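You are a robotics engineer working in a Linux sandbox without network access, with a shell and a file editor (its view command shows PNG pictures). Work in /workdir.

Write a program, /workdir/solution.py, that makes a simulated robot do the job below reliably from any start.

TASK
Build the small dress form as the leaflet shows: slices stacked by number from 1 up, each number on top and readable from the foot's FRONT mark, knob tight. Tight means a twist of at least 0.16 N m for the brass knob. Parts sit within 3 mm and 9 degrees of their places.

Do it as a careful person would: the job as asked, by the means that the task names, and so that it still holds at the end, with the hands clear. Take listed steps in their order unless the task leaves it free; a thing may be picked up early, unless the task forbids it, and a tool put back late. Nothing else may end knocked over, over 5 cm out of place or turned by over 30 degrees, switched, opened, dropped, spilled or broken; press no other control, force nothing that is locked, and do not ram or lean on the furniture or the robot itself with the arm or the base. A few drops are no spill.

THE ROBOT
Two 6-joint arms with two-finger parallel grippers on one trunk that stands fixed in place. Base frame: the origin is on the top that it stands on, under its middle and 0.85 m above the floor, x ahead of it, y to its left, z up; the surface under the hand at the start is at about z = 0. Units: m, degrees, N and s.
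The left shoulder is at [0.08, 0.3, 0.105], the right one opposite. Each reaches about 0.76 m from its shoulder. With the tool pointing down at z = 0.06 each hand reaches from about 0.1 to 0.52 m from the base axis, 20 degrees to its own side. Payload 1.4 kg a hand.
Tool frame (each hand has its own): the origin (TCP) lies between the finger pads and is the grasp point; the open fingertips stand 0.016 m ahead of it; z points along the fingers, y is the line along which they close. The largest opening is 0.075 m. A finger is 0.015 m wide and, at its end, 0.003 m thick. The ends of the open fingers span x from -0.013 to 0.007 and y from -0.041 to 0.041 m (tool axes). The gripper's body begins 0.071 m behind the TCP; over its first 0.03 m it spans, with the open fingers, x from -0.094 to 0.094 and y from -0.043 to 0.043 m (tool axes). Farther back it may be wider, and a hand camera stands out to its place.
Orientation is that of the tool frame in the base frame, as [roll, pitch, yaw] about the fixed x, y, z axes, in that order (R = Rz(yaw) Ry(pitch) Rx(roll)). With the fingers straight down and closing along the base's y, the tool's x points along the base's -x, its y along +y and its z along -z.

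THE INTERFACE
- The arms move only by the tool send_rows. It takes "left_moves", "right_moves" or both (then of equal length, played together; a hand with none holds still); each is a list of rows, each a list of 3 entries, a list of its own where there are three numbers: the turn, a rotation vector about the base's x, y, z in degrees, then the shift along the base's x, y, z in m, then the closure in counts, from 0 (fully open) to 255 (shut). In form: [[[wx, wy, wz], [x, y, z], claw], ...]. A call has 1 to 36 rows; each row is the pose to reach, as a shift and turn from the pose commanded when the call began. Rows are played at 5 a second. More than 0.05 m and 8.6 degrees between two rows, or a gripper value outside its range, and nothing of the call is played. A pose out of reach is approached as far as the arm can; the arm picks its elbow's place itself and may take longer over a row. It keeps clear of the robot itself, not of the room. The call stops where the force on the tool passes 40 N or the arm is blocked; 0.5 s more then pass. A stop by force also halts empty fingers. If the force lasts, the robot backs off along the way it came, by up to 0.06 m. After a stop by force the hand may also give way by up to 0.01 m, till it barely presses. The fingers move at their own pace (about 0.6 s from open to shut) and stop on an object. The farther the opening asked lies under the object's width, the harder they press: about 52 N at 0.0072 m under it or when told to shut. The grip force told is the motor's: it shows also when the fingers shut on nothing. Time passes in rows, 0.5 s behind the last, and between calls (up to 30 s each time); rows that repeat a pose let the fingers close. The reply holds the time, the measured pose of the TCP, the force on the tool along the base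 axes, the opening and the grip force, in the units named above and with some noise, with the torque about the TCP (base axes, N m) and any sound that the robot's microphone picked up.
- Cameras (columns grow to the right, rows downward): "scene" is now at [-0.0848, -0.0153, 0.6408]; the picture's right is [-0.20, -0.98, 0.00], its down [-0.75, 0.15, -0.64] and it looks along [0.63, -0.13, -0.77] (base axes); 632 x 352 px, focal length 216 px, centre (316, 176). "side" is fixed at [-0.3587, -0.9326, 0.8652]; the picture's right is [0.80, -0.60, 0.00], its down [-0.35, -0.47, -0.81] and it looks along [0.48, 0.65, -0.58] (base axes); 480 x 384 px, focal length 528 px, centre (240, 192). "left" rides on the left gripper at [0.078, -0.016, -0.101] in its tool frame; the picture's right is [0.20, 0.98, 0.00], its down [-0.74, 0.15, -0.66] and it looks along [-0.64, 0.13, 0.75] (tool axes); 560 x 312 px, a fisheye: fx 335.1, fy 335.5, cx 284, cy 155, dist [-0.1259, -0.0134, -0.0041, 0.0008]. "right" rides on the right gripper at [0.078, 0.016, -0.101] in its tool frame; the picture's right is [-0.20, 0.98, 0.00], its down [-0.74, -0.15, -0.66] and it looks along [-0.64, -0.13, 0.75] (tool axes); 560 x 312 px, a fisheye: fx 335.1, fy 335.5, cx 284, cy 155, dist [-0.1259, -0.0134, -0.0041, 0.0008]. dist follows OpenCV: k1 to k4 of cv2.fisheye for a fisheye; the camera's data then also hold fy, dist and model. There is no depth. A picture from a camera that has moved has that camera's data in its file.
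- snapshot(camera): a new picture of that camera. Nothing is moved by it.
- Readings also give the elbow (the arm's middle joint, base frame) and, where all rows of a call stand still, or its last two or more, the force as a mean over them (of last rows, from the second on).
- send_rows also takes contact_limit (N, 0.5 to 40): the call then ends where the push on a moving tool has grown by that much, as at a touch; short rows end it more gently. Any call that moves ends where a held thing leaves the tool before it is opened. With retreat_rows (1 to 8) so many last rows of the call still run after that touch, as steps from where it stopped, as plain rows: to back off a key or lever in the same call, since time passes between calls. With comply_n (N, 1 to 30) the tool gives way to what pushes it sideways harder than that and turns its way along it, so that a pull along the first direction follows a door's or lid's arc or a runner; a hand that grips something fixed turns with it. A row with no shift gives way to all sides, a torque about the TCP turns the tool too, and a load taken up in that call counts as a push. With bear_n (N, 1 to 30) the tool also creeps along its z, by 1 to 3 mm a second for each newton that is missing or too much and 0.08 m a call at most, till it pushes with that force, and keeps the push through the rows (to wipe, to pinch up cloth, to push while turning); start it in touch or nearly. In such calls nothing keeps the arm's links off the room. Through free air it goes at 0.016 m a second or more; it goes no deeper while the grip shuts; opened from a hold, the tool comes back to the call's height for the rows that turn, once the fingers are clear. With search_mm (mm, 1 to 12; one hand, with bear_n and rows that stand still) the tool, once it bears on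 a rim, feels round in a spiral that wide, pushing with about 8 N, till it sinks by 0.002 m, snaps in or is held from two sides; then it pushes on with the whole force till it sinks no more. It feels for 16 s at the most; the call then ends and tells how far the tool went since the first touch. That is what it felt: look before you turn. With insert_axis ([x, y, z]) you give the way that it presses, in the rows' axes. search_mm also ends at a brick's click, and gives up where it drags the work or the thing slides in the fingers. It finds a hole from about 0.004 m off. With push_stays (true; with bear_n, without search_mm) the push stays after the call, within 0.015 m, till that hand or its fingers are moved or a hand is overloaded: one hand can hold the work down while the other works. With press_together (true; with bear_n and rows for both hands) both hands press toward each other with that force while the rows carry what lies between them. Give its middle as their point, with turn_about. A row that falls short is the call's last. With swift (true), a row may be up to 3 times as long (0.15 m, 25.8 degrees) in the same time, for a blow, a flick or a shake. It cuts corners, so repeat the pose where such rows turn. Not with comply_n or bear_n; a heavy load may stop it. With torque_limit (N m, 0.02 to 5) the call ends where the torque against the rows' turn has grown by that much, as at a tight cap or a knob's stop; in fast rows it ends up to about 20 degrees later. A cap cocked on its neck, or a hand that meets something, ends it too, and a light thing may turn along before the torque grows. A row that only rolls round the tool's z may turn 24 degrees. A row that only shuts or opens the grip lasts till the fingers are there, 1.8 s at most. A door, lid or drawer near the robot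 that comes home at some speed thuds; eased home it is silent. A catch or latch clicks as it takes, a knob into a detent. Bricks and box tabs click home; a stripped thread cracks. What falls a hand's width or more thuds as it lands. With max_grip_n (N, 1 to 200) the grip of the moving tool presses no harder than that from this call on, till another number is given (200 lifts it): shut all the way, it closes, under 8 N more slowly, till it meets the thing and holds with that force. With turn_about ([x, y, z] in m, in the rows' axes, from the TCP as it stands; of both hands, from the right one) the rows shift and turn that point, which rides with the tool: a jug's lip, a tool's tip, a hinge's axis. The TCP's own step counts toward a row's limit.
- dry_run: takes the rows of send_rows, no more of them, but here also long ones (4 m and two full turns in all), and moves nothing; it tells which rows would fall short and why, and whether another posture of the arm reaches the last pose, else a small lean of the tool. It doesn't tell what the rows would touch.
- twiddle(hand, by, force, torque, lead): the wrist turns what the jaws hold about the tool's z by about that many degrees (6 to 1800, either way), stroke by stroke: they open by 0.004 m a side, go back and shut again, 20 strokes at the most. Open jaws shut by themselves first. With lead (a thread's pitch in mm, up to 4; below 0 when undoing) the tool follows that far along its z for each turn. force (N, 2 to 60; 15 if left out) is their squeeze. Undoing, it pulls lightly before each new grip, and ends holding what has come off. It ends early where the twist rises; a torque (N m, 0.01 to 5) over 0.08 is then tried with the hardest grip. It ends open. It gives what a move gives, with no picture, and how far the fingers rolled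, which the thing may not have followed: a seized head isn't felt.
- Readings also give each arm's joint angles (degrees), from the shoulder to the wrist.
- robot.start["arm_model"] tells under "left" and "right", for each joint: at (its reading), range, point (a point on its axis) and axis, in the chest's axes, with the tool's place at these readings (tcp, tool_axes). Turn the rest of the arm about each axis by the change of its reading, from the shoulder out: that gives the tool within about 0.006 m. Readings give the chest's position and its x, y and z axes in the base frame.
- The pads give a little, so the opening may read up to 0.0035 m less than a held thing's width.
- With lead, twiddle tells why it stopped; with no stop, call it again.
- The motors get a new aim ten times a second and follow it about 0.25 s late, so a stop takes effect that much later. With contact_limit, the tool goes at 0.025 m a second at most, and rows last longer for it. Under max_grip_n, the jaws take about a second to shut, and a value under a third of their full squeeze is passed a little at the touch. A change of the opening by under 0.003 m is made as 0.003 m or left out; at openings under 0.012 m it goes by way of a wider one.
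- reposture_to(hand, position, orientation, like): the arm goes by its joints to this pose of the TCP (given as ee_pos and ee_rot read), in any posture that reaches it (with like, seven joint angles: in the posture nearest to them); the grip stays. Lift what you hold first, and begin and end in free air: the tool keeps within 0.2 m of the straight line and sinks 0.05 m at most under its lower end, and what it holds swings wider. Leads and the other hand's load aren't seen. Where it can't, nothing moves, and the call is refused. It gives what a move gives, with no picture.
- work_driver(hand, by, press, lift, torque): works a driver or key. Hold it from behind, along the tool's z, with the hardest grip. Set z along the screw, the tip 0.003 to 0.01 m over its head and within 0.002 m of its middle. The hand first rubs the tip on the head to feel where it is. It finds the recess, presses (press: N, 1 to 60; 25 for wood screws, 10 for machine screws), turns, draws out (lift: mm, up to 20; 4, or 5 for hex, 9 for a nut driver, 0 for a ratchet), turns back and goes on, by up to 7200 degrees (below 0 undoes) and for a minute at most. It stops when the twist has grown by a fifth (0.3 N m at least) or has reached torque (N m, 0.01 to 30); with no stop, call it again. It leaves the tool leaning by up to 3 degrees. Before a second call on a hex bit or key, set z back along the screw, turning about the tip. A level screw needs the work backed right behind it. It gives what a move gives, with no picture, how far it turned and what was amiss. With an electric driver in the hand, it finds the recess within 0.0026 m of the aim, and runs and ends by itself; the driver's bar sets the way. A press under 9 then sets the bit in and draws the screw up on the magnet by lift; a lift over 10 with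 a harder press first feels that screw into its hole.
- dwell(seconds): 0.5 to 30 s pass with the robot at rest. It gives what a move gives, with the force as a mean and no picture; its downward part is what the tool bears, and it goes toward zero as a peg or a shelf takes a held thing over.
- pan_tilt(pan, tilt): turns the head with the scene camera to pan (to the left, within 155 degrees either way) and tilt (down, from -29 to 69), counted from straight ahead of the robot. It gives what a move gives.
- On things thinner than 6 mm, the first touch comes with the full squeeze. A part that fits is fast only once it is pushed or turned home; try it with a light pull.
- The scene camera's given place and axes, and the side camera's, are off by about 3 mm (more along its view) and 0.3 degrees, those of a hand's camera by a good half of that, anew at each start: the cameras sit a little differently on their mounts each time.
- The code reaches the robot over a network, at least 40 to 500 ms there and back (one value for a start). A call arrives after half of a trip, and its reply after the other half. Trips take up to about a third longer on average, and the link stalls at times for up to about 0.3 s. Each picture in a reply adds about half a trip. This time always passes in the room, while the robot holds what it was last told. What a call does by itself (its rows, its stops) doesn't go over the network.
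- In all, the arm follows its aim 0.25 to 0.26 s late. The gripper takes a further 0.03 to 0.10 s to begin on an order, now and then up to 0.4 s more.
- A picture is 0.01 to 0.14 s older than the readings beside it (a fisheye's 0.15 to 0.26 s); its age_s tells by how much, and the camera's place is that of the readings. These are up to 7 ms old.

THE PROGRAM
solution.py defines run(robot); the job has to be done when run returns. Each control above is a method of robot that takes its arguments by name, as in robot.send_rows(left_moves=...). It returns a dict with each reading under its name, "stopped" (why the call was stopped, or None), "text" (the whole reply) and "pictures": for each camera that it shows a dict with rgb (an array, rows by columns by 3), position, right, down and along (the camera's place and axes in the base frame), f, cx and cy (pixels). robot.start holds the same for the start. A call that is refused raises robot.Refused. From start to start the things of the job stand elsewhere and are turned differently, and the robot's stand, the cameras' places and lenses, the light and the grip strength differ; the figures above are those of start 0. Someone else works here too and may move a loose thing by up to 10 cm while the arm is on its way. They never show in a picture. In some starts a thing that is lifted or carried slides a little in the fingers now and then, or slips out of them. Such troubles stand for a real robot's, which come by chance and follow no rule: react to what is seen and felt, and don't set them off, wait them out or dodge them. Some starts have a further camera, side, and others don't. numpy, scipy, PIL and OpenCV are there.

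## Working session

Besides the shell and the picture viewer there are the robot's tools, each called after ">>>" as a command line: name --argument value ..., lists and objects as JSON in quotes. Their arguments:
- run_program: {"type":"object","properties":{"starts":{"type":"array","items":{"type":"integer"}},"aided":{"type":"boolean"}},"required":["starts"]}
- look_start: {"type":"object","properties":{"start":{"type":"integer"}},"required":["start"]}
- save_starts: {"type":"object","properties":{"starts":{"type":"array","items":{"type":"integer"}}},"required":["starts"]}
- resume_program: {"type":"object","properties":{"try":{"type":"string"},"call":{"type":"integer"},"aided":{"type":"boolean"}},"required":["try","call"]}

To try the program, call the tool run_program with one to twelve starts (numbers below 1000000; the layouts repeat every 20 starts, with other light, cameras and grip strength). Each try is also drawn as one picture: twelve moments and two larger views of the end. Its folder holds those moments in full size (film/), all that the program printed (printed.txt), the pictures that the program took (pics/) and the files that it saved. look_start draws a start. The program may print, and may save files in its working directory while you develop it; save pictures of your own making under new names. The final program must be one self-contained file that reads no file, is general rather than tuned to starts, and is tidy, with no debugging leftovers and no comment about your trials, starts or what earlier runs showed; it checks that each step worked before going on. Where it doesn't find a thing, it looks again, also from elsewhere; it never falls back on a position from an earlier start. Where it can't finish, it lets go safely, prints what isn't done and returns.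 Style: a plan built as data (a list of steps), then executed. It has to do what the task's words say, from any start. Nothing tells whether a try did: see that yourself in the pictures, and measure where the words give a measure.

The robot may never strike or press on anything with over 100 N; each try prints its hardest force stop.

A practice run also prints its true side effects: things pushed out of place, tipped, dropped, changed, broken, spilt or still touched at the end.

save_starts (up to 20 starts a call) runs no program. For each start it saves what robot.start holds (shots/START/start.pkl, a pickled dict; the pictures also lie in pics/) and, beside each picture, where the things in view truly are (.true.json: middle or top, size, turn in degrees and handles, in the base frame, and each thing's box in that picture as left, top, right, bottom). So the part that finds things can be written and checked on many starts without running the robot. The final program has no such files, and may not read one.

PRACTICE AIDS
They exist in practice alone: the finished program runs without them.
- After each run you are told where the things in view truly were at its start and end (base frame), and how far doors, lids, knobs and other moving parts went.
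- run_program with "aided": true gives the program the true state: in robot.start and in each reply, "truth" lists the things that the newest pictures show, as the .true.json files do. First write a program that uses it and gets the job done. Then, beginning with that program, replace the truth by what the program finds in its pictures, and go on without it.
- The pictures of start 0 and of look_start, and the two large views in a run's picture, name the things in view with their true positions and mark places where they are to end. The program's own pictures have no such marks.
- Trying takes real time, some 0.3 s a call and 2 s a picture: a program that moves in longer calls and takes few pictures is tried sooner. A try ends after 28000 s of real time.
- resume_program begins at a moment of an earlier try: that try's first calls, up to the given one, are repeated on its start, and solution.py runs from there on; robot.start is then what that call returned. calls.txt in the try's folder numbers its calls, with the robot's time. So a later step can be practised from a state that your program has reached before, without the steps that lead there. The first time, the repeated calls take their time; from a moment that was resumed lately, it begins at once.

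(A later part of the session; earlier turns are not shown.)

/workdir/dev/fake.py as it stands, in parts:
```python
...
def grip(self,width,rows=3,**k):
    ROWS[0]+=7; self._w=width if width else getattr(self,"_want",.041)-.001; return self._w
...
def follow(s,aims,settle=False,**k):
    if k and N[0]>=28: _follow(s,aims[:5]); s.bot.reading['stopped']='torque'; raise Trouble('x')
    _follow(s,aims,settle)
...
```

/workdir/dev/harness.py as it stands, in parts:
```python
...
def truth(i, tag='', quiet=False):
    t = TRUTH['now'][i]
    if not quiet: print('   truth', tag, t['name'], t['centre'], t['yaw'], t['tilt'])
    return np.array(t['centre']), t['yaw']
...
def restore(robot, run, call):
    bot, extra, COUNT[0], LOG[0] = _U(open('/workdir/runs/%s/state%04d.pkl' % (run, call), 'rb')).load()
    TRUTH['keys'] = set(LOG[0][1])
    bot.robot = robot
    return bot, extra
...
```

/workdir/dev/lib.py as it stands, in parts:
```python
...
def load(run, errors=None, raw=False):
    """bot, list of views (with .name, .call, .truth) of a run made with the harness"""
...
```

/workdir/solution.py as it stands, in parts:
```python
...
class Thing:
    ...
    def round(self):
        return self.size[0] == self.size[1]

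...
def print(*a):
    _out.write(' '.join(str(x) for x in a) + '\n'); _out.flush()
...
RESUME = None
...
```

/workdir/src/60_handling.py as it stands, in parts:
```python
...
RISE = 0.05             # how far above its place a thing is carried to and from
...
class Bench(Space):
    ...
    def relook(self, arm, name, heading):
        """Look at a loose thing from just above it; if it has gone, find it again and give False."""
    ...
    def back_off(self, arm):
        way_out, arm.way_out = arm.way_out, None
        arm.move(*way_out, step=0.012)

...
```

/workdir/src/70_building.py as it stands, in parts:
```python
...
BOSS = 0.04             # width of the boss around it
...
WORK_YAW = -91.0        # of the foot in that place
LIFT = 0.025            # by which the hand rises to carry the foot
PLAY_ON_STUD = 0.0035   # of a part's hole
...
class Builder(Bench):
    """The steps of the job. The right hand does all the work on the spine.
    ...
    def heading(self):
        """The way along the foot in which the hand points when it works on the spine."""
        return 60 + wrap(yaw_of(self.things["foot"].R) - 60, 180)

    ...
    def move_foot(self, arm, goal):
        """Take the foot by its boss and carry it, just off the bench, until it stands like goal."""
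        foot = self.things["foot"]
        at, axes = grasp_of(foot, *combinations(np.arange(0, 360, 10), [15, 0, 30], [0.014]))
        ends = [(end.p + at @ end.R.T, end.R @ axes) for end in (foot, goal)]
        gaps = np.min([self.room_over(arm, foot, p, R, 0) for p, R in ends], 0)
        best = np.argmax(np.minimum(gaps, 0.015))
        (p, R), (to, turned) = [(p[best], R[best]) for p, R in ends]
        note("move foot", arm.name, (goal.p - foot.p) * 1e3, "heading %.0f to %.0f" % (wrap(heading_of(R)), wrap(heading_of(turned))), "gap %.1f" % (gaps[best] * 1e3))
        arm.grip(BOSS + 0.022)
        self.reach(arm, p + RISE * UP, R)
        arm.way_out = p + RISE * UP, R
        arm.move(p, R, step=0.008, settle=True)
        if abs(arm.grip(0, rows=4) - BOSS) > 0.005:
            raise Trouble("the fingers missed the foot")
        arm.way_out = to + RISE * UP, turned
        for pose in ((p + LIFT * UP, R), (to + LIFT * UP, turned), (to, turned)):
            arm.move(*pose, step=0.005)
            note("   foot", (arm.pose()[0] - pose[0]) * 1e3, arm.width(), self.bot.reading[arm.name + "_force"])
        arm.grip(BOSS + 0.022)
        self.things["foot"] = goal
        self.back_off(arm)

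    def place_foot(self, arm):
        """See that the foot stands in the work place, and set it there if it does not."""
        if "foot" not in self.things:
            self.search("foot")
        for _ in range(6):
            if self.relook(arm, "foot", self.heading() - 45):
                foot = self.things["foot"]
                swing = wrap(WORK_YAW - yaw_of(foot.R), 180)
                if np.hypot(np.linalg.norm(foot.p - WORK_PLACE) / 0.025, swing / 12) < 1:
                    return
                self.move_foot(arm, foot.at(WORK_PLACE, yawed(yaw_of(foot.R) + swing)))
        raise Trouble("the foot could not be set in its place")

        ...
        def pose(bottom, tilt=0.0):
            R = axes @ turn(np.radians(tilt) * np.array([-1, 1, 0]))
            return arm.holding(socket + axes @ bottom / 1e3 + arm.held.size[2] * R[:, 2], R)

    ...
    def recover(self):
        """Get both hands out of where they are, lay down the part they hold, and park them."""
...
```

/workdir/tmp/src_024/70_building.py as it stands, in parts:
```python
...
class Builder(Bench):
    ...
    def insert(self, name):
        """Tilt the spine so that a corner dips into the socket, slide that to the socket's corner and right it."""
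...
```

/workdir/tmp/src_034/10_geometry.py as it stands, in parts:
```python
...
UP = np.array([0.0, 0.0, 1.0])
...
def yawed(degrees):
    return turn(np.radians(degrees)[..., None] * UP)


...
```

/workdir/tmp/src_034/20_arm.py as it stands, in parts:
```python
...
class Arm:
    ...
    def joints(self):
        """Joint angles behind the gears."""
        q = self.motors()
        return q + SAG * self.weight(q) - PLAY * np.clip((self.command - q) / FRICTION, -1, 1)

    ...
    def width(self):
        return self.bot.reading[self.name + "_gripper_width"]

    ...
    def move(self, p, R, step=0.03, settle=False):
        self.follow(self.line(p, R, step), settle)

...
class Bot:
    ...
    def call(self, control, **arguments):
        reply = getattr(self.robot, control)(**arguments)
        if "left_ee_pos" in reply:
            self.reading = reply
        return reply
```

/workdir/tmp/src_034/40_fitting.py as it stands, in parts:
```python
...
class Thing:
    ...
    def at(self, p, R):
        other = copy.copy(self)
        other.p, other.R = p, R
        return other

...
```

>>> run_program --starts '[532,523]' --aided true

```text
start 532: the program crashed; ended at 1672 s after 572 calls; force stops 0; side effects: none; picture: runs/035_start532/film.png
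truly, at the start (base frame, m): dress form foot middle [0.276, -0.039, 0.018], turned -91.0 degrees; square spine middle [0.39, -0.427, 0.142], turned -90.0 degrees; thick column middle [0.374, -0.193, 0.023], turned -46.0 degrees; oval hem plate middle [0.305, -0.347, 0.013], turned -90.0 degrees; plywood slice middle [0.305, 0.289, 0.014], turned -90.0 degrees; plywood slice middle [0.222, -0.414, 0.014], turned -90.0 degrees; plywood slice middle [0.388, 0.38, 0.014], turned -90.0 degrees; plywood slice middle [0.222, 0.187, 0.014], turned -90.0 degrees; plywood slice middle [0.222, -0.317, 0.014], turned -90.0 degrees; plywood slice middle [0.222, 0.276, 0.014], turned -90.0 degrees; plywood slice middle [0.304, 0.403, 0.014], turned -97.0 degrees; plywood slice middle [0.305, 0.185, 0.014], turned -90.0 degrees; plywood slice middle [0.209, -0.22, 0.014], turned 10.0 degrees; plywood slice middle [0.388, 0.189, 0.014], turned -90.0 degrees; plywood slice middle [0.305, -0.234, 0.014], turned -90.0 degrees; plywood slice middle [0.222, 0.374, 0.014], turned -90.0 degrees
truly, at the end (base frame, m): dress form foot middle [0.273, -0.016, 0.018], turned -90.0 degrees; square spine middle [0.273, -0.016, 0.142], turned 0.0 degrees; thick column middle [0.273, -0.016, 0.051], turned -90.0 degrees; oval hem plate middle [0.305, -0.347, 0.013], turned -90.0 degrees; plywood slice middle [0.305, 0.289, 0.014], turned -90.0 degrees; plywood slice middle [0.222, -0.415, 0.014], turned -90.0 degrees; plywood slice middle [0.388, 0.38, 0.014], turned -90.0 degrees; plywood slice middle [0.222, 0.187, 0.014], turned -90.0 degrees; plywood slice middle [0.222, -0.318, 0.014], turned -90.0 degrees; plywood slice middle [0.222, 0.276, 0.014], turned -90.0 degrees; plywood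 slice middle [0.304, 0.403, 0.014], turned -97.0 degrees; plywood slice middle [0.305, 0.185, 0.014], turned -90.0 degrees; plywood slice middle [0.209, -0.22, 0.014], turned 10.0 degrees; plywood slice middle [0.388, 0.189, 0.014], turned -90.0 degrees; plywood slice middle [0.305, -0.234, 0.014], turned -90.0 degrees; plywood slice middle [0.222, 0.374, 0.014], turned -90.0 degrees
Traceback (most recent call last):
  File "solution.py", line 2168, in run
    raise RuntimeError('partial test only')
RuntimeError: partial test only

start 523: the program crashed; ended at 738 s after 301 calls; force stops 0; side effects: none; picture: runs/035_start523/film.png
truly, at the start (base frame, m): dress form foot middle [0.274, -0.038, 0.018], turned -92.0 degrees; square spine middle [0.39, -0.427, 0.142], turned -90.0 degrees; thick column middle [0.39, -0.222, 0.023], turned -90.0 degrees; oval hem plate middle [0.305, -0.347, 0.013], turned -90.0 degrees; plywood slice middle [0.305, 0.289, 0.014], turned -90.0 degrees; plywood slice middle [0.222, -0.414, 0.014], turned -90.0 degrees; plywood slice middle [0.388, 0.38, 0.014], turned -90.0 degrees; plywood slice middle [0.222, 0.187, 0.014], turned -90.0 degrees; plywood slice middle [0.222, -0.317, 0.014], turned -90.0 degrees; plywood slice middle [0.222, 0.276, 0.014], turned -90.0 degrees; plywood slice middle [0.305, 0.389, 0.014], turned -90.0 degrees; plywood slice middle [0.305, 0.185, 0.014], turned -90.0 degrees; plywood slice middle [0.227, -0.212, 0.014], turned 0.0 degrees; plywood slice middle [0.404, 0.172, 0.014], turned 64.0 degrees; plywood slice middle [0.305, -0.234, 0.014], turned -90.0 degrees; plywood slice middle [0.222, 0.374, 0.014], turned -90.0 degrees
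truly, at the end (base frame, m): dress form foot middle [0.276, -0.018, 0.018], turned -91.0 degrees; square spine middle [0.276, -0.018, 0.142], turned 0.0 degrees; thick column middle [0.277, -0.018, 0.051], turned -180.0 degrees; oval hem plate middle [0.305, -0.347, 0.013], turned -90.0 degrees; plywood slice middle [0.305, 0.289, 0.014], turned -90.0 degrees; plywood slice middle [0.222, -0.415, 0.014], turned -90.0 degrees; plywood slice middle [0.388, 0.38, 0.014], turned -90.0 degrees; plywood slice middle [0.222, 0.187, 0.014], turned -90.0 degrees; plywood slice middle [0.222, -0.318, 0.014], turned -90.0 degrees; plywood slice middle [0.222, 0.276, 0.014], turned -90.0 degrees; plywood slice middle [0.305, 0.389, 0.014], turned -90.0 degrees; plywood slice middle [0.305, 0.185, 0.014], turned -90.0 degrees; plywood slice middle [0.227, -0.212, 0.014], turned 0.0 degrees; plywood slice middle [0.404, 0.172, 0.014], turned 64.0 degrees; plywood slice middle [0.305, -0.234, 0.014], turned -90.0 degrees; plywood slice middle [0.222, 0.374, 0.014], turned -90.0 degrees
Traceback (most recent call last):
  File "solution.py", line 2168, in run
    raise RuntimeError('partial test only')
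RuntimeError: partial test only
```

```bash
cd /workdir; cp tmp/final_033.py solution.py; cat runs/035_start532/out.txt | cut -c1-220 | grep -v '   lower' | head -220
```

```text
STEP ('survey', 'right') 0.0
#58 found {'slice 2': 0.98, 'slice 5': 0.96, 'slice 11': 0.95, 'slice 9': 0.95, 'hem': 0.95, 'neck': 0.94, 'column': 0.92, 'cap': 0.91, 'knob': 0.83, 'foot': 0.76}
#58 block 0.85 0.86 [ 388.63 -426.51   48.39] 0.0 5
#58 survey right [-0.    0.32 -0.47  4.79 -0.41 -0.26 -1.75 -1.09 -0.02 -0.19 -0.25  0.03 19.96 -0.66 -7.28  0.1  -1.09] shift [0.   0.   0.67] foot [276.73 -37.94  35.33] -91.02437297918269 0.7591093117408907
STEP ('survey', 'left') 100.3
#116 found {'slice 8': 0.99, 'slice 3': 0.97, 'slice 4': 0.97, 'slice 13': 0.97, 'slice 10': 0.96, 'slice 6': 0.96, 'slice 1': 0.96, 'slice 12': 0.96, 'slice 7': 0.95, 'foot': 0.81}
#116 survey left [ 0.01  0.01 -0.16  4.75  1.56 -0.69 -0.46  2.94 -0.65 -0.04 -0.16 -0.1  19.46 -3.9  -5.74  0.1  -1.09] shift [-1.51  1.22  2.56] foot [278.24 -39.16  33.44] -90.33379769695159 0.8133971291866029
== checkpoint 116
STEP ('draw_spine',) 218.9
#120 relook foot 0.98 [277.55 -37.03  34.2 ] -90.5 by [ 0.82  0.91 -1.8 ]
#123 sight 0.93 [ 7.73 -1.18  0.  ]
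#124    trim [ 0.05 -1.39  1.11]
#126 grip spine 0.0114 [-137.37   -0.45  -64.24]
#127    drawn [ 0.95  1.26 -0.53] [-0.2, 0.4, -3.5]
#128    drawn [ 1.23  1.8  -0.54] [1.1, 0.0, -2.3]
#129    drawn [1.49 2.12 0.69] [-2.0, 1.2, -3.6]
== checkpoint 129
#133 relook foot 0.98 [276.35 -37.62  34.76] -90.5 by [-1.2  -0.59  0.55]
   truth before dress form foot [0.276, -0.039, 0.018] -91.0 0
#133 move foot left [40. 30.  0.] heading -90 to -115 gap 30.1
#136    trim [0.4  0.06 1.96]
#139    foot [ -3.98  10.42 -21.73] 0.0396 [-2.1, 3.7, -16.4]
#140    foot [-17.55  -0.67 -20.7 ] 0.0396 [-5.9, 1.5, -10.8]
#141    foot [-17.7   -1.61   2.25] 0.0396 [-3.3, -0.1, 6.0]
   truth after dress form foot [0.294, -0.01, 0.018] -117.0 0
STEP ('plant',) 314.8
#147 relook foot 0.26 [311.27 -13.23  36.73] -119.5 by [-5.08 -5.61  1.97]
#160 found {'foot': 0.79}
#163 relook foot 1.00 [293.79  -9.08  36.15] -116.7 by [-1.36  0.25  0.59]
   truth before dress form foot [0.294, -0.01, 0.018] -117.0 0
#163 move foot left [-15.79 -18.92  -0.15] heading -117 to -91 gap 31.3
#166    trim [-0.27 -0.73  2.72]
#169    foot [ -2.86   7.04 -21.38] 0.0396 [-3.0, 2.9, -15.4]
#170    foot [ -2.79  11.39 -21.43] 0.0396 [-0.3, 1.8, -8.5]
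#171    foot [-3.3  11.48  1.08] 0.0396 [1.8, -1.2, 8.5]
   truth after dress form foot [0.273, -0.016, 0.018] -90.0 0
#177 relook foot 0.36 [272.59 -29.46  40.32] -85.8 by [-5.41 -1.46  4.32]
#190 found {}
#204 found {'slice 11': 0.92, 'slice 9': 0.76, 'foot': 0.69}
#207 relook foot 0.98 [273.36 -14.38  36.18] -90.0 by [-0.09  1.7  -0.  ]
#210    trim [2.16 0.67 3.38]
#215 watch ['1.00 0.90', '0.98 0.87'] end [-0.32 -4.14  1.55] turn [ 0.41 -0.44 -0.  ]
#220 watch ['0.95 0.80', '0.94 0.88'] end [0.31 0.08 0.63] turn [-0.23 -0.22 -0.  ]
#222    trim [-1.29  0.32 -1.39]
#224    dip [-3.44 -3.65  1.47]
#225    slid [ 0.21  0.27 -0.97]
#226 insert [-1.5 -1.5  0. ] [-0.45  0.22 -7.71]
#227    depth 26.4
#230 planted 1.00 [ 0.84 -1.12 -0.44]
== checkpoint 233
STEP ('find_all',) 558.6
STEP ('stack', 'column') 558.6
#233 carry knob right merit 8.0 heading 78 lean -0 roll -0 to yaw 0
#236 relook knob 0.85 [ 389.44 -356.78   32.  ] -12.0 by [ 0.76 -0.22  0.35]
#239 at knob [0.18 0.42 1.2 ]
#240 grip knob 0.0284 [-0.03  0.28  0.99]
#244    trim [-1.    0.68  2.76]
#245    trim [1.   0.66 1.25]
#249 put knob [ 0.7  -0.08  0.87]
#253 relook knob 0.72 [150.18  29.69  23.94] -0.0 by [-0.52 -0.24  0.44]
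#253 carry column right merit 8.0 heading 22 lean -0 roll -0 to yaw 108
#257 relook column 0.99 [ 374.44 -192.24   36.2 ] 133.4 by [ 0.16  0.62 -1.52]
#260    trim [1.5  0.57 2.67]
#261 at column [0.12 0.17 1.25]
#262 grip column 0.0308 [0.13 0.05 1.35]
   !! stop 264 stopped in row 14 (right hand): the held thing left the tool; the commanded pose is now the measured one
   !! note 264 heard : thud
   !! note 264 stopped in row 14 (right hand) : the held thing left the tool; the commanded pose is now the measured one
TROUBLE #264 the right arm was stopped
STEP ('stack', 'column') 665.1
#270 seated? column 0.41 [ 8.34 -2.4   0.93]
#284 found {}
#298 found {'cap': 0.87, 'column': 0.86, 'slice 11': 0.77}
#302 relook knob 0.74 [149.77  29.8   23.5 ] 0.0 by [-0.4   0.11 -0.44]
#302 carry column right merit 7.4 heading 121 lean 15 roll 1 to yaw 108
#306 relook column 0.94 [312.66 -95.09  29.46] 101.9 by [ 0.27  1.36 -0.41]
#309    trim [0.64 0.54 2.34]
#310 at column [0.13 0.25 0.01]
#311 grip column 0.0308 [-1.74  0.3   1.8 ]
   !! stop 313 stopped in row 17 (right hand): the held thing left the tool; the commanded pose is now the measured one
   !! note 313 heard : thud
   !! note 313 stopped in row 17 (right hand) : the held thing left the tool; the commanded pose is now the measured one
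TROUBLE #313 the right arm was stopped
STEP ('stack', 'column') 803.8
#319 seated? column 0.39 [-3.61  8.48  0.08]
#332 found {'slice 11': 0.88, 'knob': 0.78, 'slice 9': 0.74}
#346 found {'slice 9': 0.84}
#360 found {'cap': 0.94, 'slice 11': 0.86}
#376 found {'slice 8': 0.74, 'knob': 0.59, 'slice 4': 0.57}
#390 found {'slice 2': 0.81, 'slice 5': 0.78, 'hem': 0.67}
#396 inspect column [ 111.2  -429.59   12.71] ['0.59 tilt 91']
#410 found {'slice 10': 0.83, 'slice 8': 0.76}
#416 inspect column [486.29  36.56  15.87] ['0.88 tilt 88']
#418 stand up column merit 8.0 lean 140 [487.71  37.38  18.23] [ 0.96 -0.29  0.04]
#421 relook column 0.93 [502.14  31.96  16.3 ] 72.6 by [ 0.09 -1.09 -2.53]
#424    trim [0.63 0.1  3.51]
#425 at column [ 0.25 -0.    0.36]
#426 grip column 0.031 [-10.77  -0.39  21.48]
#427 shed [390.   -50.    38.38] heading 75 lean -40 0.02445285566597047 0.011882393001737088
#430    trim [ 0.45 -0.98  4.26]
#449 found {'column': 0.64}
#456 inspect column [392.   -45.36  16.43] ['0.94 tilt 1', '0.94 tilt 0']
#460 relook knob 0.14 [153.01  29.54  23.41] 0.0 by [ 3.24 -0.25 -0.09]
#475 found {}
#491 found {'slice 8': 0.98, 'slice 4': 0.8, 'knob': 0.58, 'cap': 0.52}
#498 inspect knob [199.74 100.81  12.9 ] ['0.59 tilt 90', '0.85 tilt 0']
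#499 carry knob left merit 8.0 heading -117 lean -0 roll -0 to yaw 0
#502 relook knob 0.86 [199.98 100.13  24.49] 13.3 by [ 0.13 -1.55  0.31]
#505 at knob [ 0.47 -0.49  0.23]
#506 grip knob 0.0288 [ 0.14 -0.75  0.13]
#509    trim [ 0.78 -0.64  1.32]
#513 put knob [-0.07  0.37  0.48]
#519 relook knob 0.75 [150.1   31.78  23.9 ] -0.0 by [0.17 1.41 0.4 ]
#519 carry column right merit 8.0 heading 121 lean 1 roll -0 to yaw -72
#523 relook column 0.97 [392.4  -44.38  28.14] 60.4 by [-0.47 -0.01 -1.51]
#526    trim [1.24 0.33 4.21]
#527 at column [-0.68  0.6  -0.13]
#528 grip column 0.031 [ 0.23 -0.21 -0.02]
#532    trim [-1.16  1.21  1.7 ]
#537 put column [ 0.69  0.82 -2.25]
#541 relook column 0.97 [148.46  32.96  51.92] -71.7 by [-2.32  0.36 -1.98]
#545    trim [-0.71  0.59 -1.35]
#546 at column [0.32 0.12 0.19]
#547 grip column 0.0308 [-3.79  0.35  5.42]
#551 gauge column 1.00 [-0.13  0.39  1.58]
#555 miss [-0.09 -2.82  0.  ] top [-0.4  -1.79] 0.87 0.83 0.81 [-0.34  0.98  0.88]
#555 spine
#559 miss [ 0.9  -1.02  0.  ] top [-0.35 -2.72] 0.98 0.90 0.85 [-0.17  1.19  0.11]
#559 spine
#569    seat -0.5
DONE 1671.7
```

```bash
cd /workdir; cat runs/035_start523/out.txt | cut -c1-220 | grep -v '   lower' | head -150
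```

```text
STEP ('survey', 'right') 0.0
#58 found {'hem': 0.99, 'slice 11': 0.94, 'column': 0.9, 'cap': 0.9, 'neck': 0.88, 'slice 2': 0.85, 'knob': 0.84, 'slice 5': 0.84, 'slice 9': 0.82, 'foot': 0.8}
#58 block 0.93 0.90 [ 387.29 -427.27   49.83] -179.8 5
#58 survey right [ 0.01  0.28  0.36  1.6   1.62  1.31 -1.56 -1.13 -1.92 -0.   -0.03  0.05  9.93  3.84 -1.26  0.1  -1.1 ] shift [0.   0.   0.73] foot [274.26 -37.57  35.27] -92.84604834077909 0.8033826638477801
STEP ('survey', 'left') 87.4
#116 found {'slice 8': 0.97, 'slice 1': 0.97, 'slice 13': 0.95, 'slice 4': 0.95, 'slice 6': 0.94, 'slice 10': 0.93, 'slice 3': 0.91, 'slice 12': 0.88, 'slice 7': 0.84, 'foot': 0.75, 'knob': 0.63}
#116 survey left [ 0.02  0.   -0.43 -0.56  4.01  1.76 -0.75 -2.04 -2.18 -0.08 -0.07  0.06 -8.62 -7.1  -1.87  0.1  -1.1 ] shift [-6.6   2.91  2.91] foot [280.85 -40.48  33.09] -92.16034928873158 0.7557251908396947
== checkpoint 116
STEP ('draw_spine',) 196.5
#120 relook foot 0.95 [274.94 -37.35  34.89] -92.3 by [ 0.69  0.22 -1.11]
#123 sight 0.97 [6.63 0.76 0.  ]
#125 grip spine 0.0116 [-137.93   -0.24  -64.54]
#126    drawn [-0.12  0.86  0.37] [-0.6, -0.2, -2.9]
#127    drawn [ 0.63  0.23 -2.12] [0.0, 0.8, -3.8]
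#128    drawn [ 2.09 -1.    3.98] [-1.7, 0.9, -3.4]
== checkpoint 128
#132 relook foot 1.00 [273.31 -37.03  34.96] -91.9 by [-1.64  0.32  0.07]
   truth before dress form foot [0.274, -0.038, 0.018] -92.0 0
#132 move foot left [40. 30.  0.] heading -92 to -117 gap 30.3
#135    trim [-0.67  0.88  1.73]
#136    trim [-0.44 -0.08  1.81]
#139    foot [ -3.02   7.08 -23.04] 0.0394 [-3.5, 2.8, -15.8]
#140    foot [-16.93  -5.22 -21.52] 0.0394 [-6.7, 2.0, -9.7]
#141    foot [-17.01  -5.93   2.57] 0.0394 [-2.3, -0.8, 7.0]
   !! note 142 left hand out of reach, approached as far as the arm can : row 1 (row 1: the arm can't take that pose from this posture; short by 0.0 m and 3.0 degrees)
   truth after dress form foot [0.293, -0.014, 0.018] -116.0 0
STEP ('plant',) 285.2
#147 relook foot 0.23 [308.97  -9.08  32.68] -113.2 by [-4.33 -2.04 -2.28]
#161 found {}
#175 found {'slice 11': 0.82, 'foot': 0.62, 'column': 0.53}
#178 relook foot 1.00 [294.12  -9.76  35.94] -116.1 by [0.36 1.26 0.34]
   truth before dress form foot [0.293, -0.014, 0.018] -116.0 0
#178 move foot left [-16.12 -18.24   0.06] heading -116 to -91 gap 31.3
#183    foot [  9.75  13.22 -27.68] 0.0384 [-5.3, 2.5, -13.1]
   !! stop 184 stopped in row 9 (left hand): the held thing left the tool; the commanded pose is now the measured one
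   !! note 184 stopped in row 9 (left hand) : the held thing left the tool; the commanded pose is now the measured one
TROUBLE #184 the left arm was stopped
STEP ('plant',) 376.3
#191 relook foot 1.00 [292.7  -13.01  35.19] -115.2 by [-1.42 -3.25 -0.74]
   truth before dress form foot [0.294, -0.015, 0.018] -115.0 0
#191 move foot left [-14.7  -14.99   0.81] heading -115 to -91 gap 30.5
#194    trim [ 0.05 -2.21  3.98]
#197    foot [ -4.8    6.76 -22.25] 0.0394 [-4.3, 4.3, -15.7]
#198    foot [ -1.81   9.   -23.61] 0.0394 [1.9, -1.7, -10.9]
#199    foot [-1.91  9.19 -0.63] 0.0394 [1.4, -1.4, 6.7]
   truth after dress form foot [0.276, -0.018, 0.018] -91.0 0
#205 relook foot 1.00 [275.73 -16.47  35.1 ] -90.0 by [-2.27 11.53 -0.9 ]
#208    trim [-0.57  1.43  2.37]
#209    trim [ 2.14 -0.5   1.78]
#214 watch ['1.00 0.91', '1.00 0.87'] end [-0.47 -4.34  0.9 ] turn [ 0.23 -0.76 -0.  ]
#215    trim [-1.04 -0.15 -1.95]
#220 watch ['0.95 0.85', '0.94 0.87'] end [ 0.42  0.18 -0.03] turn [-0.3 -0.2 -0. ]
#223    dip [-2.73 -4.06  1.14]
#224    slid [-0.72 -0.12 -3.55]
#225 insert [-1.5 -1.5  0. ] [-0.59 -0.01 -7.88]
#226    depth 25.8
#229 planted 0.88 [-0.28 -1.24  2.38]
== checkpoint 232
STEP ('find_all',) 523.7
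STEP ('stack', 'column') 523.7
#232 carry knob right merit 8.0 heading 102 lean 0 roll 0 to yaw 0
#235 relook knob 0.94 [ 388.37 -356.78   32.68] -7.9 by [0.37 0.69 0.3 ]
#238 at knob [-0.15 -0.76  0.22]
#239 grip knob 0.0282 [-0.86 -0.24  0.21]
#243    trim [0.93 0.93 2.1 ]
#244    trim [-0.42  1.19  1.21]
#248 put knob [ 0.83 -0.79  0.37]
#252 relook knob 0.89 [151.75  27.18  23.46] 0.0 by [ 0.92 -2.03 -0.04]
#252 carry column right merit 8.0 heading 49 lean -0 roll 0 to yaw -74
#255 relook column 0.99 [ 390.33 -221.16   37.74] -0.2 by [ 1.13  1.15 -0.87]
#258    trim [ 1.37 -0.57  3.18]
#259 at column [ 0.5   0.27 -0.62]
#260 grip column 0.0309 [ 0.24  0.47 -0.62]
#264    trim [0.75 0.56 1.56]
#269 put column [-0.22 -0.66 -1.07]
#274 relook column 0.96 [150.44  27.14  52.04] -74.0 by [-1.08  0.62 -1.41]
#278 at column [-0.65 -0.69 -0.78]
#279 grip column 0.0309 [-4.95 -0.65  5.59]
#283 gauge column 0.93 [-0.29 -0.09  0.95]
#284    trim [-1.43  0.1   0.88]
#288 miss [-1.27 -0.61  0.  ] top [-0.27 -0.25] 0.91 0.97 0.91 [-1.45 -2.58  0.27]
#288 spine
#298    seat 0.4
DONE 738.0
```

```bash
cd /workdir; for r in runs/033_* runs/034_* runs/035_*; do echo $r $(tail -1 $r/calls.txt) pics $(ls $r/pics | grep -c png) first $(stat -c %y $r/solution.py | cut -c12-19) $(ls -tr --time-style=full-iso -l $r/pics | sed -n 2p | awk '{print substr($7,1,8)}') last $(stat -c %y $r/film.png | cut -c12-19); done
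python - <<'E'
import glob,json,numpy as np
rows={}
for f in sorted(glob.glob('/workdir/shots/*/pics/*scene*.true.json')):
    s=int(f.split('/')[3]); d=json.load(open(f))
    d=d if isinstance(d,list) else d.get('things',d)
    for t in d:
        if 'foot' in t['name']:
            c=t.get('centre') or t.get('middle'); sw=(-91-t['yaw']+90)%180-90
            rows[s]=(c[0],c[1],t['yaw'],round(float(np.hypot(np.hypot(c[0]-.278,c[1]+.028)/.025,sw/12)),2))
print(rows)
E
```

```text
runs/033_start504 1268 4099.3 s send_rows pics 222 first 00:51:31 00:00:00 last 00:00:00
runs/033_start506 1229 3492.6 s send_rows pics 217 first 00:51:35 00:00:00 last 00:00:00
runs/033_start508 1290 3976.8 s send_rows pics 219 first 00:51:02 00:00:00 last 00:00:00
runs/033_start509 1335 3732.7 s send_rows pics 245 first 00:51:02 00:00:00 last 00:00:00
runs/033_start510 1306 3672.2 s send_rows pics 219 first 00:51:02 00:00:00 last 00:00:00
runs/033_start511 1351 3888.1 s send_rows pics 250 first 00:51:35 00:00:00 last 00:00:00
runs/033_start513 1278 3636.3 s send_rows pics 225 first 00:50:37 00:00:00 last 00:00:00
runs/033_start514 1267 3547.8 s send_rows pics 216 first 00:50:37 00:00:00 last 00:00:00
runs/033_start515 1294 3620.5 s send_rows pics 234 first 00:51:00 00:00:00 last 00:00:00
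runs/033_start517 1454 4199.8 s send_rows pics 241 first 00:50:36 00:00:00 last 00:00:00
runs/033_start518 1327 3925.2 s send_rows pics 225 first 00:50:37 00:00:00 last 00:00:00
runs/033_start536 1407 4045.7 s send_rows pics 229 first 00:51:34 00:00:00 last 00:00:00
runs/034_start520 1223 3749.6 s send_rows pics 209 first 03:40:59 00:00:00 last 00:00:00
runs/034_start521 1302 3759.3 s send_rows pics 217 first 03:41:30 00:00:00 last 00:00:00
runs/034_start522 1279 3942.6 s send_rows pics 220 first 03:40:59 00:00:00 last 00:00:00
runs/034_start523 2185 6713.6 s send_rows pics 639 first 03:40:59 00:00:00 last 00:00:00
runs/034_start525 1282 4119.0 s send_rows pics 205 first 03:41:32 00:00:00 last 00:00:00
runs/034_start527 1426 4131.3 s send_rows pics 257 first 03:41:31 00:00:00 last 00:00:00
runs/034_start532 153 327.9 s send_rows pics 63 first 03:41:32 00:00:00 last 00:00:00
runs/034_start539 1280 3904.4 s send_rows pics 224 first 03:40:58 00:00:00 last 00:00:00
runs/035_start523 301 738.0 s send_rows pics 94 first 07:58:14 00:00:00 last 00:00:00
runs/035_start532 572 1671.7 s send_rows pics 190 first 07:58:13 00:00:00 last 00:00:00
{0: (0.285, -0.02, -90.0, 0.43), 1: (0.27, -0.027, -83.0, 0.74), 10: (0.285, -0.02, -90.0, 0.43), 11: (0.272, -0.027, -91.0, 0.24), 12: (0.276, -0.039, -91.0, 0.45), 13: (0.274, -0.029, -84.0, 0.61), 14: (0.285, -0.02, -90.0, 0.43), 15: (0.271, -0.03, -84.0, 0.65), 16: (0.276, -0.037, -91.0, 0.37), 17: (0.279, -0.033, -86.0, 0.46), 18: (0.285, -0.02, -90.0, 0.43), 19: (0.276, -0.03, -92.0, 0.14), 2: (0.285, -0.02, -90.0, 0.43), 3: (0.274, -0.038, -92.0, 0.44), 4: (0.271, -0.032, -89.0, 0.36), 5: (0.274, -0.038, -91.0, 0.43), 6: (0.272, -0.023, -91.0, 0.31), 7: (0.272, -0.024, -88.0, 0.38), 8: (0.272, -0.021, -89.0, 0.4), 9: (0.285, -0.02, -90.0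, 0.43)}
```

```bash
cd /workdir; python - <<'E'
import sys; sys.path.insert(0,'dev')
p='src/70_building.py'; s=open(p).read()
a=s.index('        arm.way_out = to + RISE * UP, turned\n'); b=s.index('    def place_foot')
s=s[:a]+'''        aim = to + LIFT * UP
        for _ in range(3):
            arm.move(aim, turned, step=0.005)
            note("   foot", (arm.pose()[0] - to) * 1e3, arm.width(), self.bot.reading[arm.name + "_force"])
            aim = aim + 0.7 * (to - arm.pose()[0]) * [1, 1, 0]      # the hand trails its aim by the foot's drag
        arm.follow([arm.joints()])
        arm.grip(BOSS + 0.022)
        self.things["foot"], arm.way_out = goal, (to + RISE * UP, turned)
        self.back_off(arm)

'''+s[b:]
s=s.replace('LIFT = 0.025            # by which the hand rises to carry the foot','LIFT = 0.012            # how far above its grip the hand aims, to ease the heavy foot along')
s=s.replace('"""Take the foot by its boss and carry it, just off the bench, until it stands like goal."""','"""Take the foot by its boss and slide it over the bench until it stands like goal."""')
open(p,'w').write(s)
E
sed -n '/def move_foot/,/def lose_spine/p' src/70_building.py
cat > dev/e33.py <<'E'
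def note(*a, thing=None, held=None):
    print('#%d' % COUNT[0], *a)
_mf = Builder.move_foot
def _moved(self, arm, goal):
    _mf(self, arm, goal)
    self.bot.call('snapshot', camera='scene')
    try: truth(0, 'after')
    except Exception: pass
Builder.move_foot = _moved
def do(b, B, step):
    for attempt in range(3):
        print('STEP', step, b.reading['time'])
        try:
            return getattr(B, step[0])(*step[1:])
        except Trouble as trouble:
            print('TROUBLE #%d' % COUNT[0], trouble); b.call('snapshot', camera='scene'); B.recover()
    raise RuntimeError('gave up')
@guarded
def trial(robot):
    b, (B, i) = restore(robot, *RESUME)
    B.relook(b.right, 'foot', B.heading() - 45)
    foot = B.things['foot']
    B.move_foot(b.right, foot.at(foot.p + [0.065, 0.02, 0], yawed(28.0) @ foot.R))
    do(b, B, ('draw_spine',))
    print('DONE', b.reading['time'])
def run(robot):
    trial(robot)
    raise RuntimeError('partial test only')
E
sh dev/build.sh 035_start532 116 e33
```

```text
    def move_foot(self, arm, goal):
        """Take the foot by its boss and slide it over the bench until it stands like goal."""
        foot = self.things["foot"]
        at, axes = grasp_of(foot, *combinations(np.arange(0, 360, 10), [15, 0, 30], [0.014]))
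        ends = [(end.p + at @ end.R.T, end.R @ axes) for end in (foot, goal)]
        gaps = np.min([self.room_over(arm, foot, p, R, 0) for p, R in ends], 0)
        best = np.argmax(np.minimum(gaps, 0.015))
        (p, R), (to, turned) = [(p[best], R[best]) for p, R in ends]
        note("move foot", arm.name, (goal.p - foot.p) * 1e3, "heading %.0f to %.0f" % (wrap(heading_of(R)), wrap(heading_of(turned))), "gap %.1f" % (gaps[best] * 1e3))
        arm.grip(BOSS + 0.022)
        self.reach(arm, p + RISE * UP, R)
        arm.way_out = p + RISE * UP, R
        arm.move(p, R, step=0.008, settle=True)
        if abs(arm.grip(0, rows=4) - BOSS) > 0.005:
            raise Trouble("the fingers missed the foot")
        aim = to + LIFT * UP
        for _ in range(3):
            arm.move(aim, turned, step=0.005)
            note("   foot", (arm.pose()[0] - to) * 1e3, arm.width(), self.bot.reading[arm.name + "_force"])
            aim = aim + 0.7 * (to - arm.pose()[0]) * [1, 1, 0]      # the hand trails its aim by the foot's drag
        arm.follow([arm.joints()])
        arm.grip(BOSS + 0.022)
        self.things["foot"], arm.way_out = goal, (to + RISE * UP, turned)
        self.back_off(arm)

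    def place_foot(self, arm):
        """See that the foot stands in the work place, and set it there if it does not."""
        if "foot" not in self.things:
            self.search("foot")
        for _ in range(6):
            if self.relook(arm, "foot", self.heading() - 45):
                foot = self.things["foot"]
                swing = wrap(WORK_YAW - yaw_of(foot.R), 180)
                if np.hypot(np.linalg.norm(foot.p - WORK_PLACE) / 0.025, swing / 12) < 1:
                    return
                self.move_foot(arm, foot.at(WORK_PLACE, yawed(yaw_of(foot.R) + swing)))
        raise Trouble("the foot could not be set in its place")

    def lose_spine(self, p):
```

>>> resume_program --try "035_start532" --call 116 --aided true

```text
start 532: the program crashed; ended at 357 s after 45 calls; force stops 0; side effects: df spine is still touched; picture: runs/036_start532/film.png
truly, at the start (base frame, m): dress form foot middle [0.276, -0.039, 0.018], turned -91.0 degrees; square spine middle [0.39, -0.427, 0.142], turned -90.0 degrees; thick column middle [0.374, -0.193, 0.023], turned -46.0 degrees; oval hem plate middle [0.305, -0.347, 0.013], turned -90.0 degrees; plywood slice middle [0.305, 0.289, 0.014], turned -90.0 degrees; plywood slice middle [0.222, -0.414, 0.014], turned -90.0 degrees; plywood slice middle [0.388, 0.38, 0.014], turned -90.0 degrees; plywood slice middle [0.222, 0.187, 0.014], turned -90.0 degrees; plywood slice middle [0.222, -0.317, 0.014], turned -90.0 degrees; plywood slice middle [0.222, 0.276, 0.014], turned -90.0 degrees; plywood slice middle [0.304, 0.403, 0.014], turned -97.0 degrees; plywood slice middle [0.305, 0.185, 0.014], turned -90.0 degrees; plywood slice middle [0.209, -0.22, 0.014], turned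 10.0 degrees; plywood slice middle [0.388, 0.189, 0.014], turned -90.0 degrees; plywood slice middle [0.305, -0.234, 0.014], turned -90.0 degrees; plywood slice middle [0.222, 0.374, 0.014], turned -90.0 degrees
truly, at the end (base frame, m): dress form foot middle [0.287, -0.033, 0.018], turned -87.0 degrees; square spine middle [0.392, -0.428, 0.255], turned -90.0 degrees; thick column middle [0.374, -0.193, 0.023], turned -46.0 degrees; oval hem plate middle [0.305, -0.347, 0.013], turned -90.0 degrees; plywood slice middle [0.305, 0.289, 0.014], turned -90.0 degrees; plywood slice middle [0.222, -0.415, 0.014], turned -90.0 degrees; plywood slice middle [0.388, 0.38, 0.014], turned -90.0 degrees; plywood slice middle [0.222, 0.187, 0.014], turned -90.0 degrees; plywood slice middle [0.222, -0.318, 0.014], turned -90.0 degrees; plywood slice middle [0.222, 0.276, 0.014], turned -90.0 degrees; plywood slice middle [0.304, 0.403, 0.014], turned -97.0 degrees; plywood slice middle [0.305, 0.185, 0.014], turned -90.0 degrees; plywood slice middle [0.209, -0.22, 0.014], turned 10.0 degrees; plywood slice middle [0.388, 0.189, 0.014], turned -90.0 degrees; plywood slice middle [0.305, -0.234, 0.014], turned -90.0 degrees; plywood slice middle [0.222, 0.374, 0.014], turned -90.0 degrees
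Traceback (most recent call last):
  File "solution.py", line 2161, in run
    raise RuntimeError('partial test only')
RuntimeError: partial test only
```

```bash
cd /workdir; cp tmp/final_033.py solution.py; cat runs/036_start532/out.txt | cut -c1-220; ls runs | tail -4
```

```text
#120 relook foot 0.98 [277.65 -37.19  34.  ] -90.6 by [ 0.91  0.75 -2.  ]
#120 move foot right [65. 20.  0.] heading -61 to -33 gap 28.0
#123    trim [-0.45  0.19  1.73]
#124    trim [0.24 1.28 1.41]
#127    foot [-17.33 -21.99   4.12] 0.0396 [-5.6, -4.6, -4.4]
#128    foot [-5.07 -7.88  4.01] 0.0396 [-7.6, -8.6, -4.4]
#129    foot [ 0.29 -2.9   3.88] 0.0396 [-6.8, -7.8, -4.8]
   truth after dress form foot [0.337, -0.024, 0.018] -60.0 0
STEP ('draw_spine',) 268.5
#136 relook foot 1.00 [336.89 -22.4   34.19] -60.1 by [-5.76 -5.21  0.19]
#136 move foot right [-58.89  -5.6    1.81] heading -30 to -61 gap 28.2
#139    trim [1.17 0.51 2.67]
#140    trim [0.16 0.25 2.33]
#143    foot [35.71 -1.44  1.62] 0.0398 [11.0, 0.1, -3.3]
#144    foot [9.75 0.23 1.31] 0.0398 [10.5, 2.7, -3.9]
#145    foot [2.01 1.   1.5 ] 0.0398 [9.1, 0.2, -4.2]
   truth after dress form foot [0.287, -0.033, 0.018] -87.0 0
#152 relook foot 0.93 [287.53 -32.79  34.8 ] -87.0 by [ 9.53 -4.79 -1.2 ]
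#155 sight 0.94 [7.76 0.16 0.  ]
#156    trim [-0.56  0.79 -1.26]
#158 grip spine 0.0114 [-137.16    0.25  -63.78]
#159    drawn [0.49 0.81 0.51] [-0.8, -0.4, -3.6]
#160    drawn [0.43 0.3  0.56] [-1.3, -0.3, -3.3]
#161    drawn [ 2.6  -0.13  2.61] [-1.9, 0.4, -3.0]
DONE 357.1
034_start539
035_start523
035_start532
036_start532
```

```bash
cd /workdir; python dev/final.py && cp solution.py tmp/final_037.py && rm -rf tmp/src_037 && cp -r src tmp/src_037; diff tmp/final_033.py solution.py | head -170; ls runs | grep -E 'start5(4|5)'
```

```text
undefined set()
unused {'run'}
2020 lines; longest 142
1025a1026,1027
> TALL = 0.06                                             # things higher than this topple at a touch
> MARGINS = [[0.025, 0.05], [0.02, 0.038], [0.014, 0.025]]     # of a path to anything and to tall things, tried in turn
1041a1044,1050
> def to_posts(points, posts):
>     """From each point to the nearest of some upright cylinders (x, y, radius, top); negative inside one."""
>     aside = np.linalg.norm(points[..., None, :2] - posts[:, :2], axis=-1) - posts[:, 2]
>     above = points[..., None, 2] - posts[:, 3]
>     return np.where((aside > 0) & (above > 0), np.hypot(aside, above), np.maximum(aside, above)).min(-1, initial=1)
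> 
> 
1055,1057d1063
<         aside = np.linalg.norm(points[..., None, :2] - posts[:, :2], axis=-1) - posts[:, 2]
<         above = points[..., None, 2] - posts[:, 3]
<         to_posts = np.where((aside > 0) & (above > 0), np.hypot(aside, above), np.maximum(aside, above)).min(-1)
1059c1065
<         return np.min([to_posts, to_fixtures(points), np.maximum(inside, points[..., 2] - HEADROOM)], 0)
---
>         return np.min([to_posts(points, posts), to_fixtures(points), np.maximum(inside, points[..., 2] - HEADROOM)], 0)
1068a1075,1080
>     def to_tall(self, arm, qs):
>         """The least gap to a tall thing at each set of joint angles."""
>         centres, radii = arm.balls(qs, arm.width())
>         posts = np.vstack([np.zeros((0, 4))] + [thing.posts() for thing in self.things.values()])
>         return (to_posts(centres, posts[posts[:, 3] > TALL]) - radii).min(1)
> 
1077,1078c1089,1094
<     def route(self, arm, goal, margin):
<         """A free path to joint angles: the lowest plain one, else from two random trees that grow toward each other."""
---
>     def route(self, arm, goal, margins):
>         """A free path to joint angles: the lowest plain one, else from two random trees that grow toward each other.
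>         Each margin gives way only near an end of the path that lies within it."""
>         def leeway(qs):
>             return np.c_[self.clearance(arm, qs), self.to_tall(arm, qs)]
> 
1080c1096
<         at_ends = self.clearance(arm, ends) - 0.003
---
>         at_ends = leeway(ends) - 0.003
1085,1086c1101,1102
<             away = np.linalg.norm((qs[:, None] - ends) * EFFORT, axis=2)
<             free = self.clearance(arm, qs) > np.minimum(margin, (at_ends + 0.0006 * away).min(1))
---
>             away = np.linalg.norm((qs[:, None] - ends) * EFFORT, axis=2, keepdims=True)
>             free = (leeway(qs) > np.minimum(margins, (at_ends + 0.0006 * away).min(1))).all(1)
1119a1136
>         """Go to joint angles by a free path, at half speed past tall things so that the lagging joints cut no corners."""
1123,1124c1140,1141
<         for margin in (0.025, 0.014):
<             path = self.route(arm, goal, margin)
---
>         for margins in MARGINS:
>             path = self.route(arm, goal, margins)
1126c1143,1144
<                 return arm.follow([*path[2:-1:2], goal], settle)
---
>                 stops = (np.arange(len(path)) % 2 == 0) | (self.to_tall(arm, path) < 0.06)
>                 return arm.follow([*path[1:-1][stops[1:-1]], goal], settle)
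1201c1219,1221
<         return self.bot.left if p[1] > 0 else self.bot.right
---
>         """The arm on a point's side, unless its hand is full."""
>         arm = self.bot.left if p[1] > 0 else self.bot.right
>         return arm if arm.held is None else self.other(arm)
1511a1532,1535
> BOSS = 0.04             # width of the boss around it
> WORK_PLACE = np.array([0.278, -0.028, 0.036])       # for the boss's top: here the right wrist has room for every step
> WORK_YAW = -91.0        # of the foot in that place
> LIFT = 0.012            # how far above its grip the hand aims, to ease the heavy foot along
1545a1570,1605
>     def move_foot(self, arm, goal):
>         """Take the foot by its boss and slide it over the bench until it stands like goal."""
>         foot = self.things["foot"]
>         at, axes = grasp_of(foot, *combinations(np.arange(0, 360, 10), [15, 0, 30], [0.014]))
>         ends = [(end.p + at @ end.R.T, end.R @ axes) for end in (foot, goal)]
>         gaps = np.min([self.room_over(arm, foot, p, R, 0) for p, R in ends], 0)
>         best = np.argmax(np.minimum(gaps, 0.015))
>         (p, R), (to, turned) = [(p[best], R[best]) for p, R in ends]
>         arm.grip(BOSS + 0.022)
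>         self.reach(arm, p + RISE * UP, R)
>         arm.way_out = p + RISE * UP, R
>         arm.move(p, R, step=0.008, settle=True)
>         if abs(arm.grip(0, rows=4) - BOSS) > 0.005:
>             raise Trouble("the fingers missed the foot")
>         aim = to + LIFT * UP
>         for _ in range(3):
>             arm.move(aim, turned, step=0.005)
>             aim = aim + 0.7 * (to - arm.pose()[0]) * [1, 1, 0]      # the hand trails its aim by the foot's drag
>         arm.follow([arm.joints()])
>         arm.grip(BOSS + 0.022)
>         self.things["foot"], arm.way_out = goal, (to + RISE * UP, turned)
>         self.back_off(arm)
> 
>     def place_foot(self, arm):
>         """See that the foot stands in the work place, and set it there if it does not."""
>         if "foot" not in self.things:
>             self.search("foot")
>         for _ in range(6):
>             if self.relook(arm, "foot", self.heading() - 45):
>                 foot = self.things["foot"]
>                 swing = wrap(WORK_YAW - yaw_of(foot.R), 180)
>                 if np.hypot(np.linalg.norm(foot.p - WORK_PLACE) / 0.025, swing / 12) < 1:
>                     return
>                 self.move_foot(arm, foot.at(WORK_PLACE, yawed(yaw_of(foot.R) + swing)))
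>         raise Trouble("the foot could not be set in its place")
> 
1557c1617
<         self.relook(arm, "foot", self.heading() - 45)
---
>         self.place_foot(arm)
1607,1608d1666
<         if "foot" not in self.things:
<             self.search("foot")
1610a1669,1670
>         else:
>             self.place_foot(self.bot.left)
```

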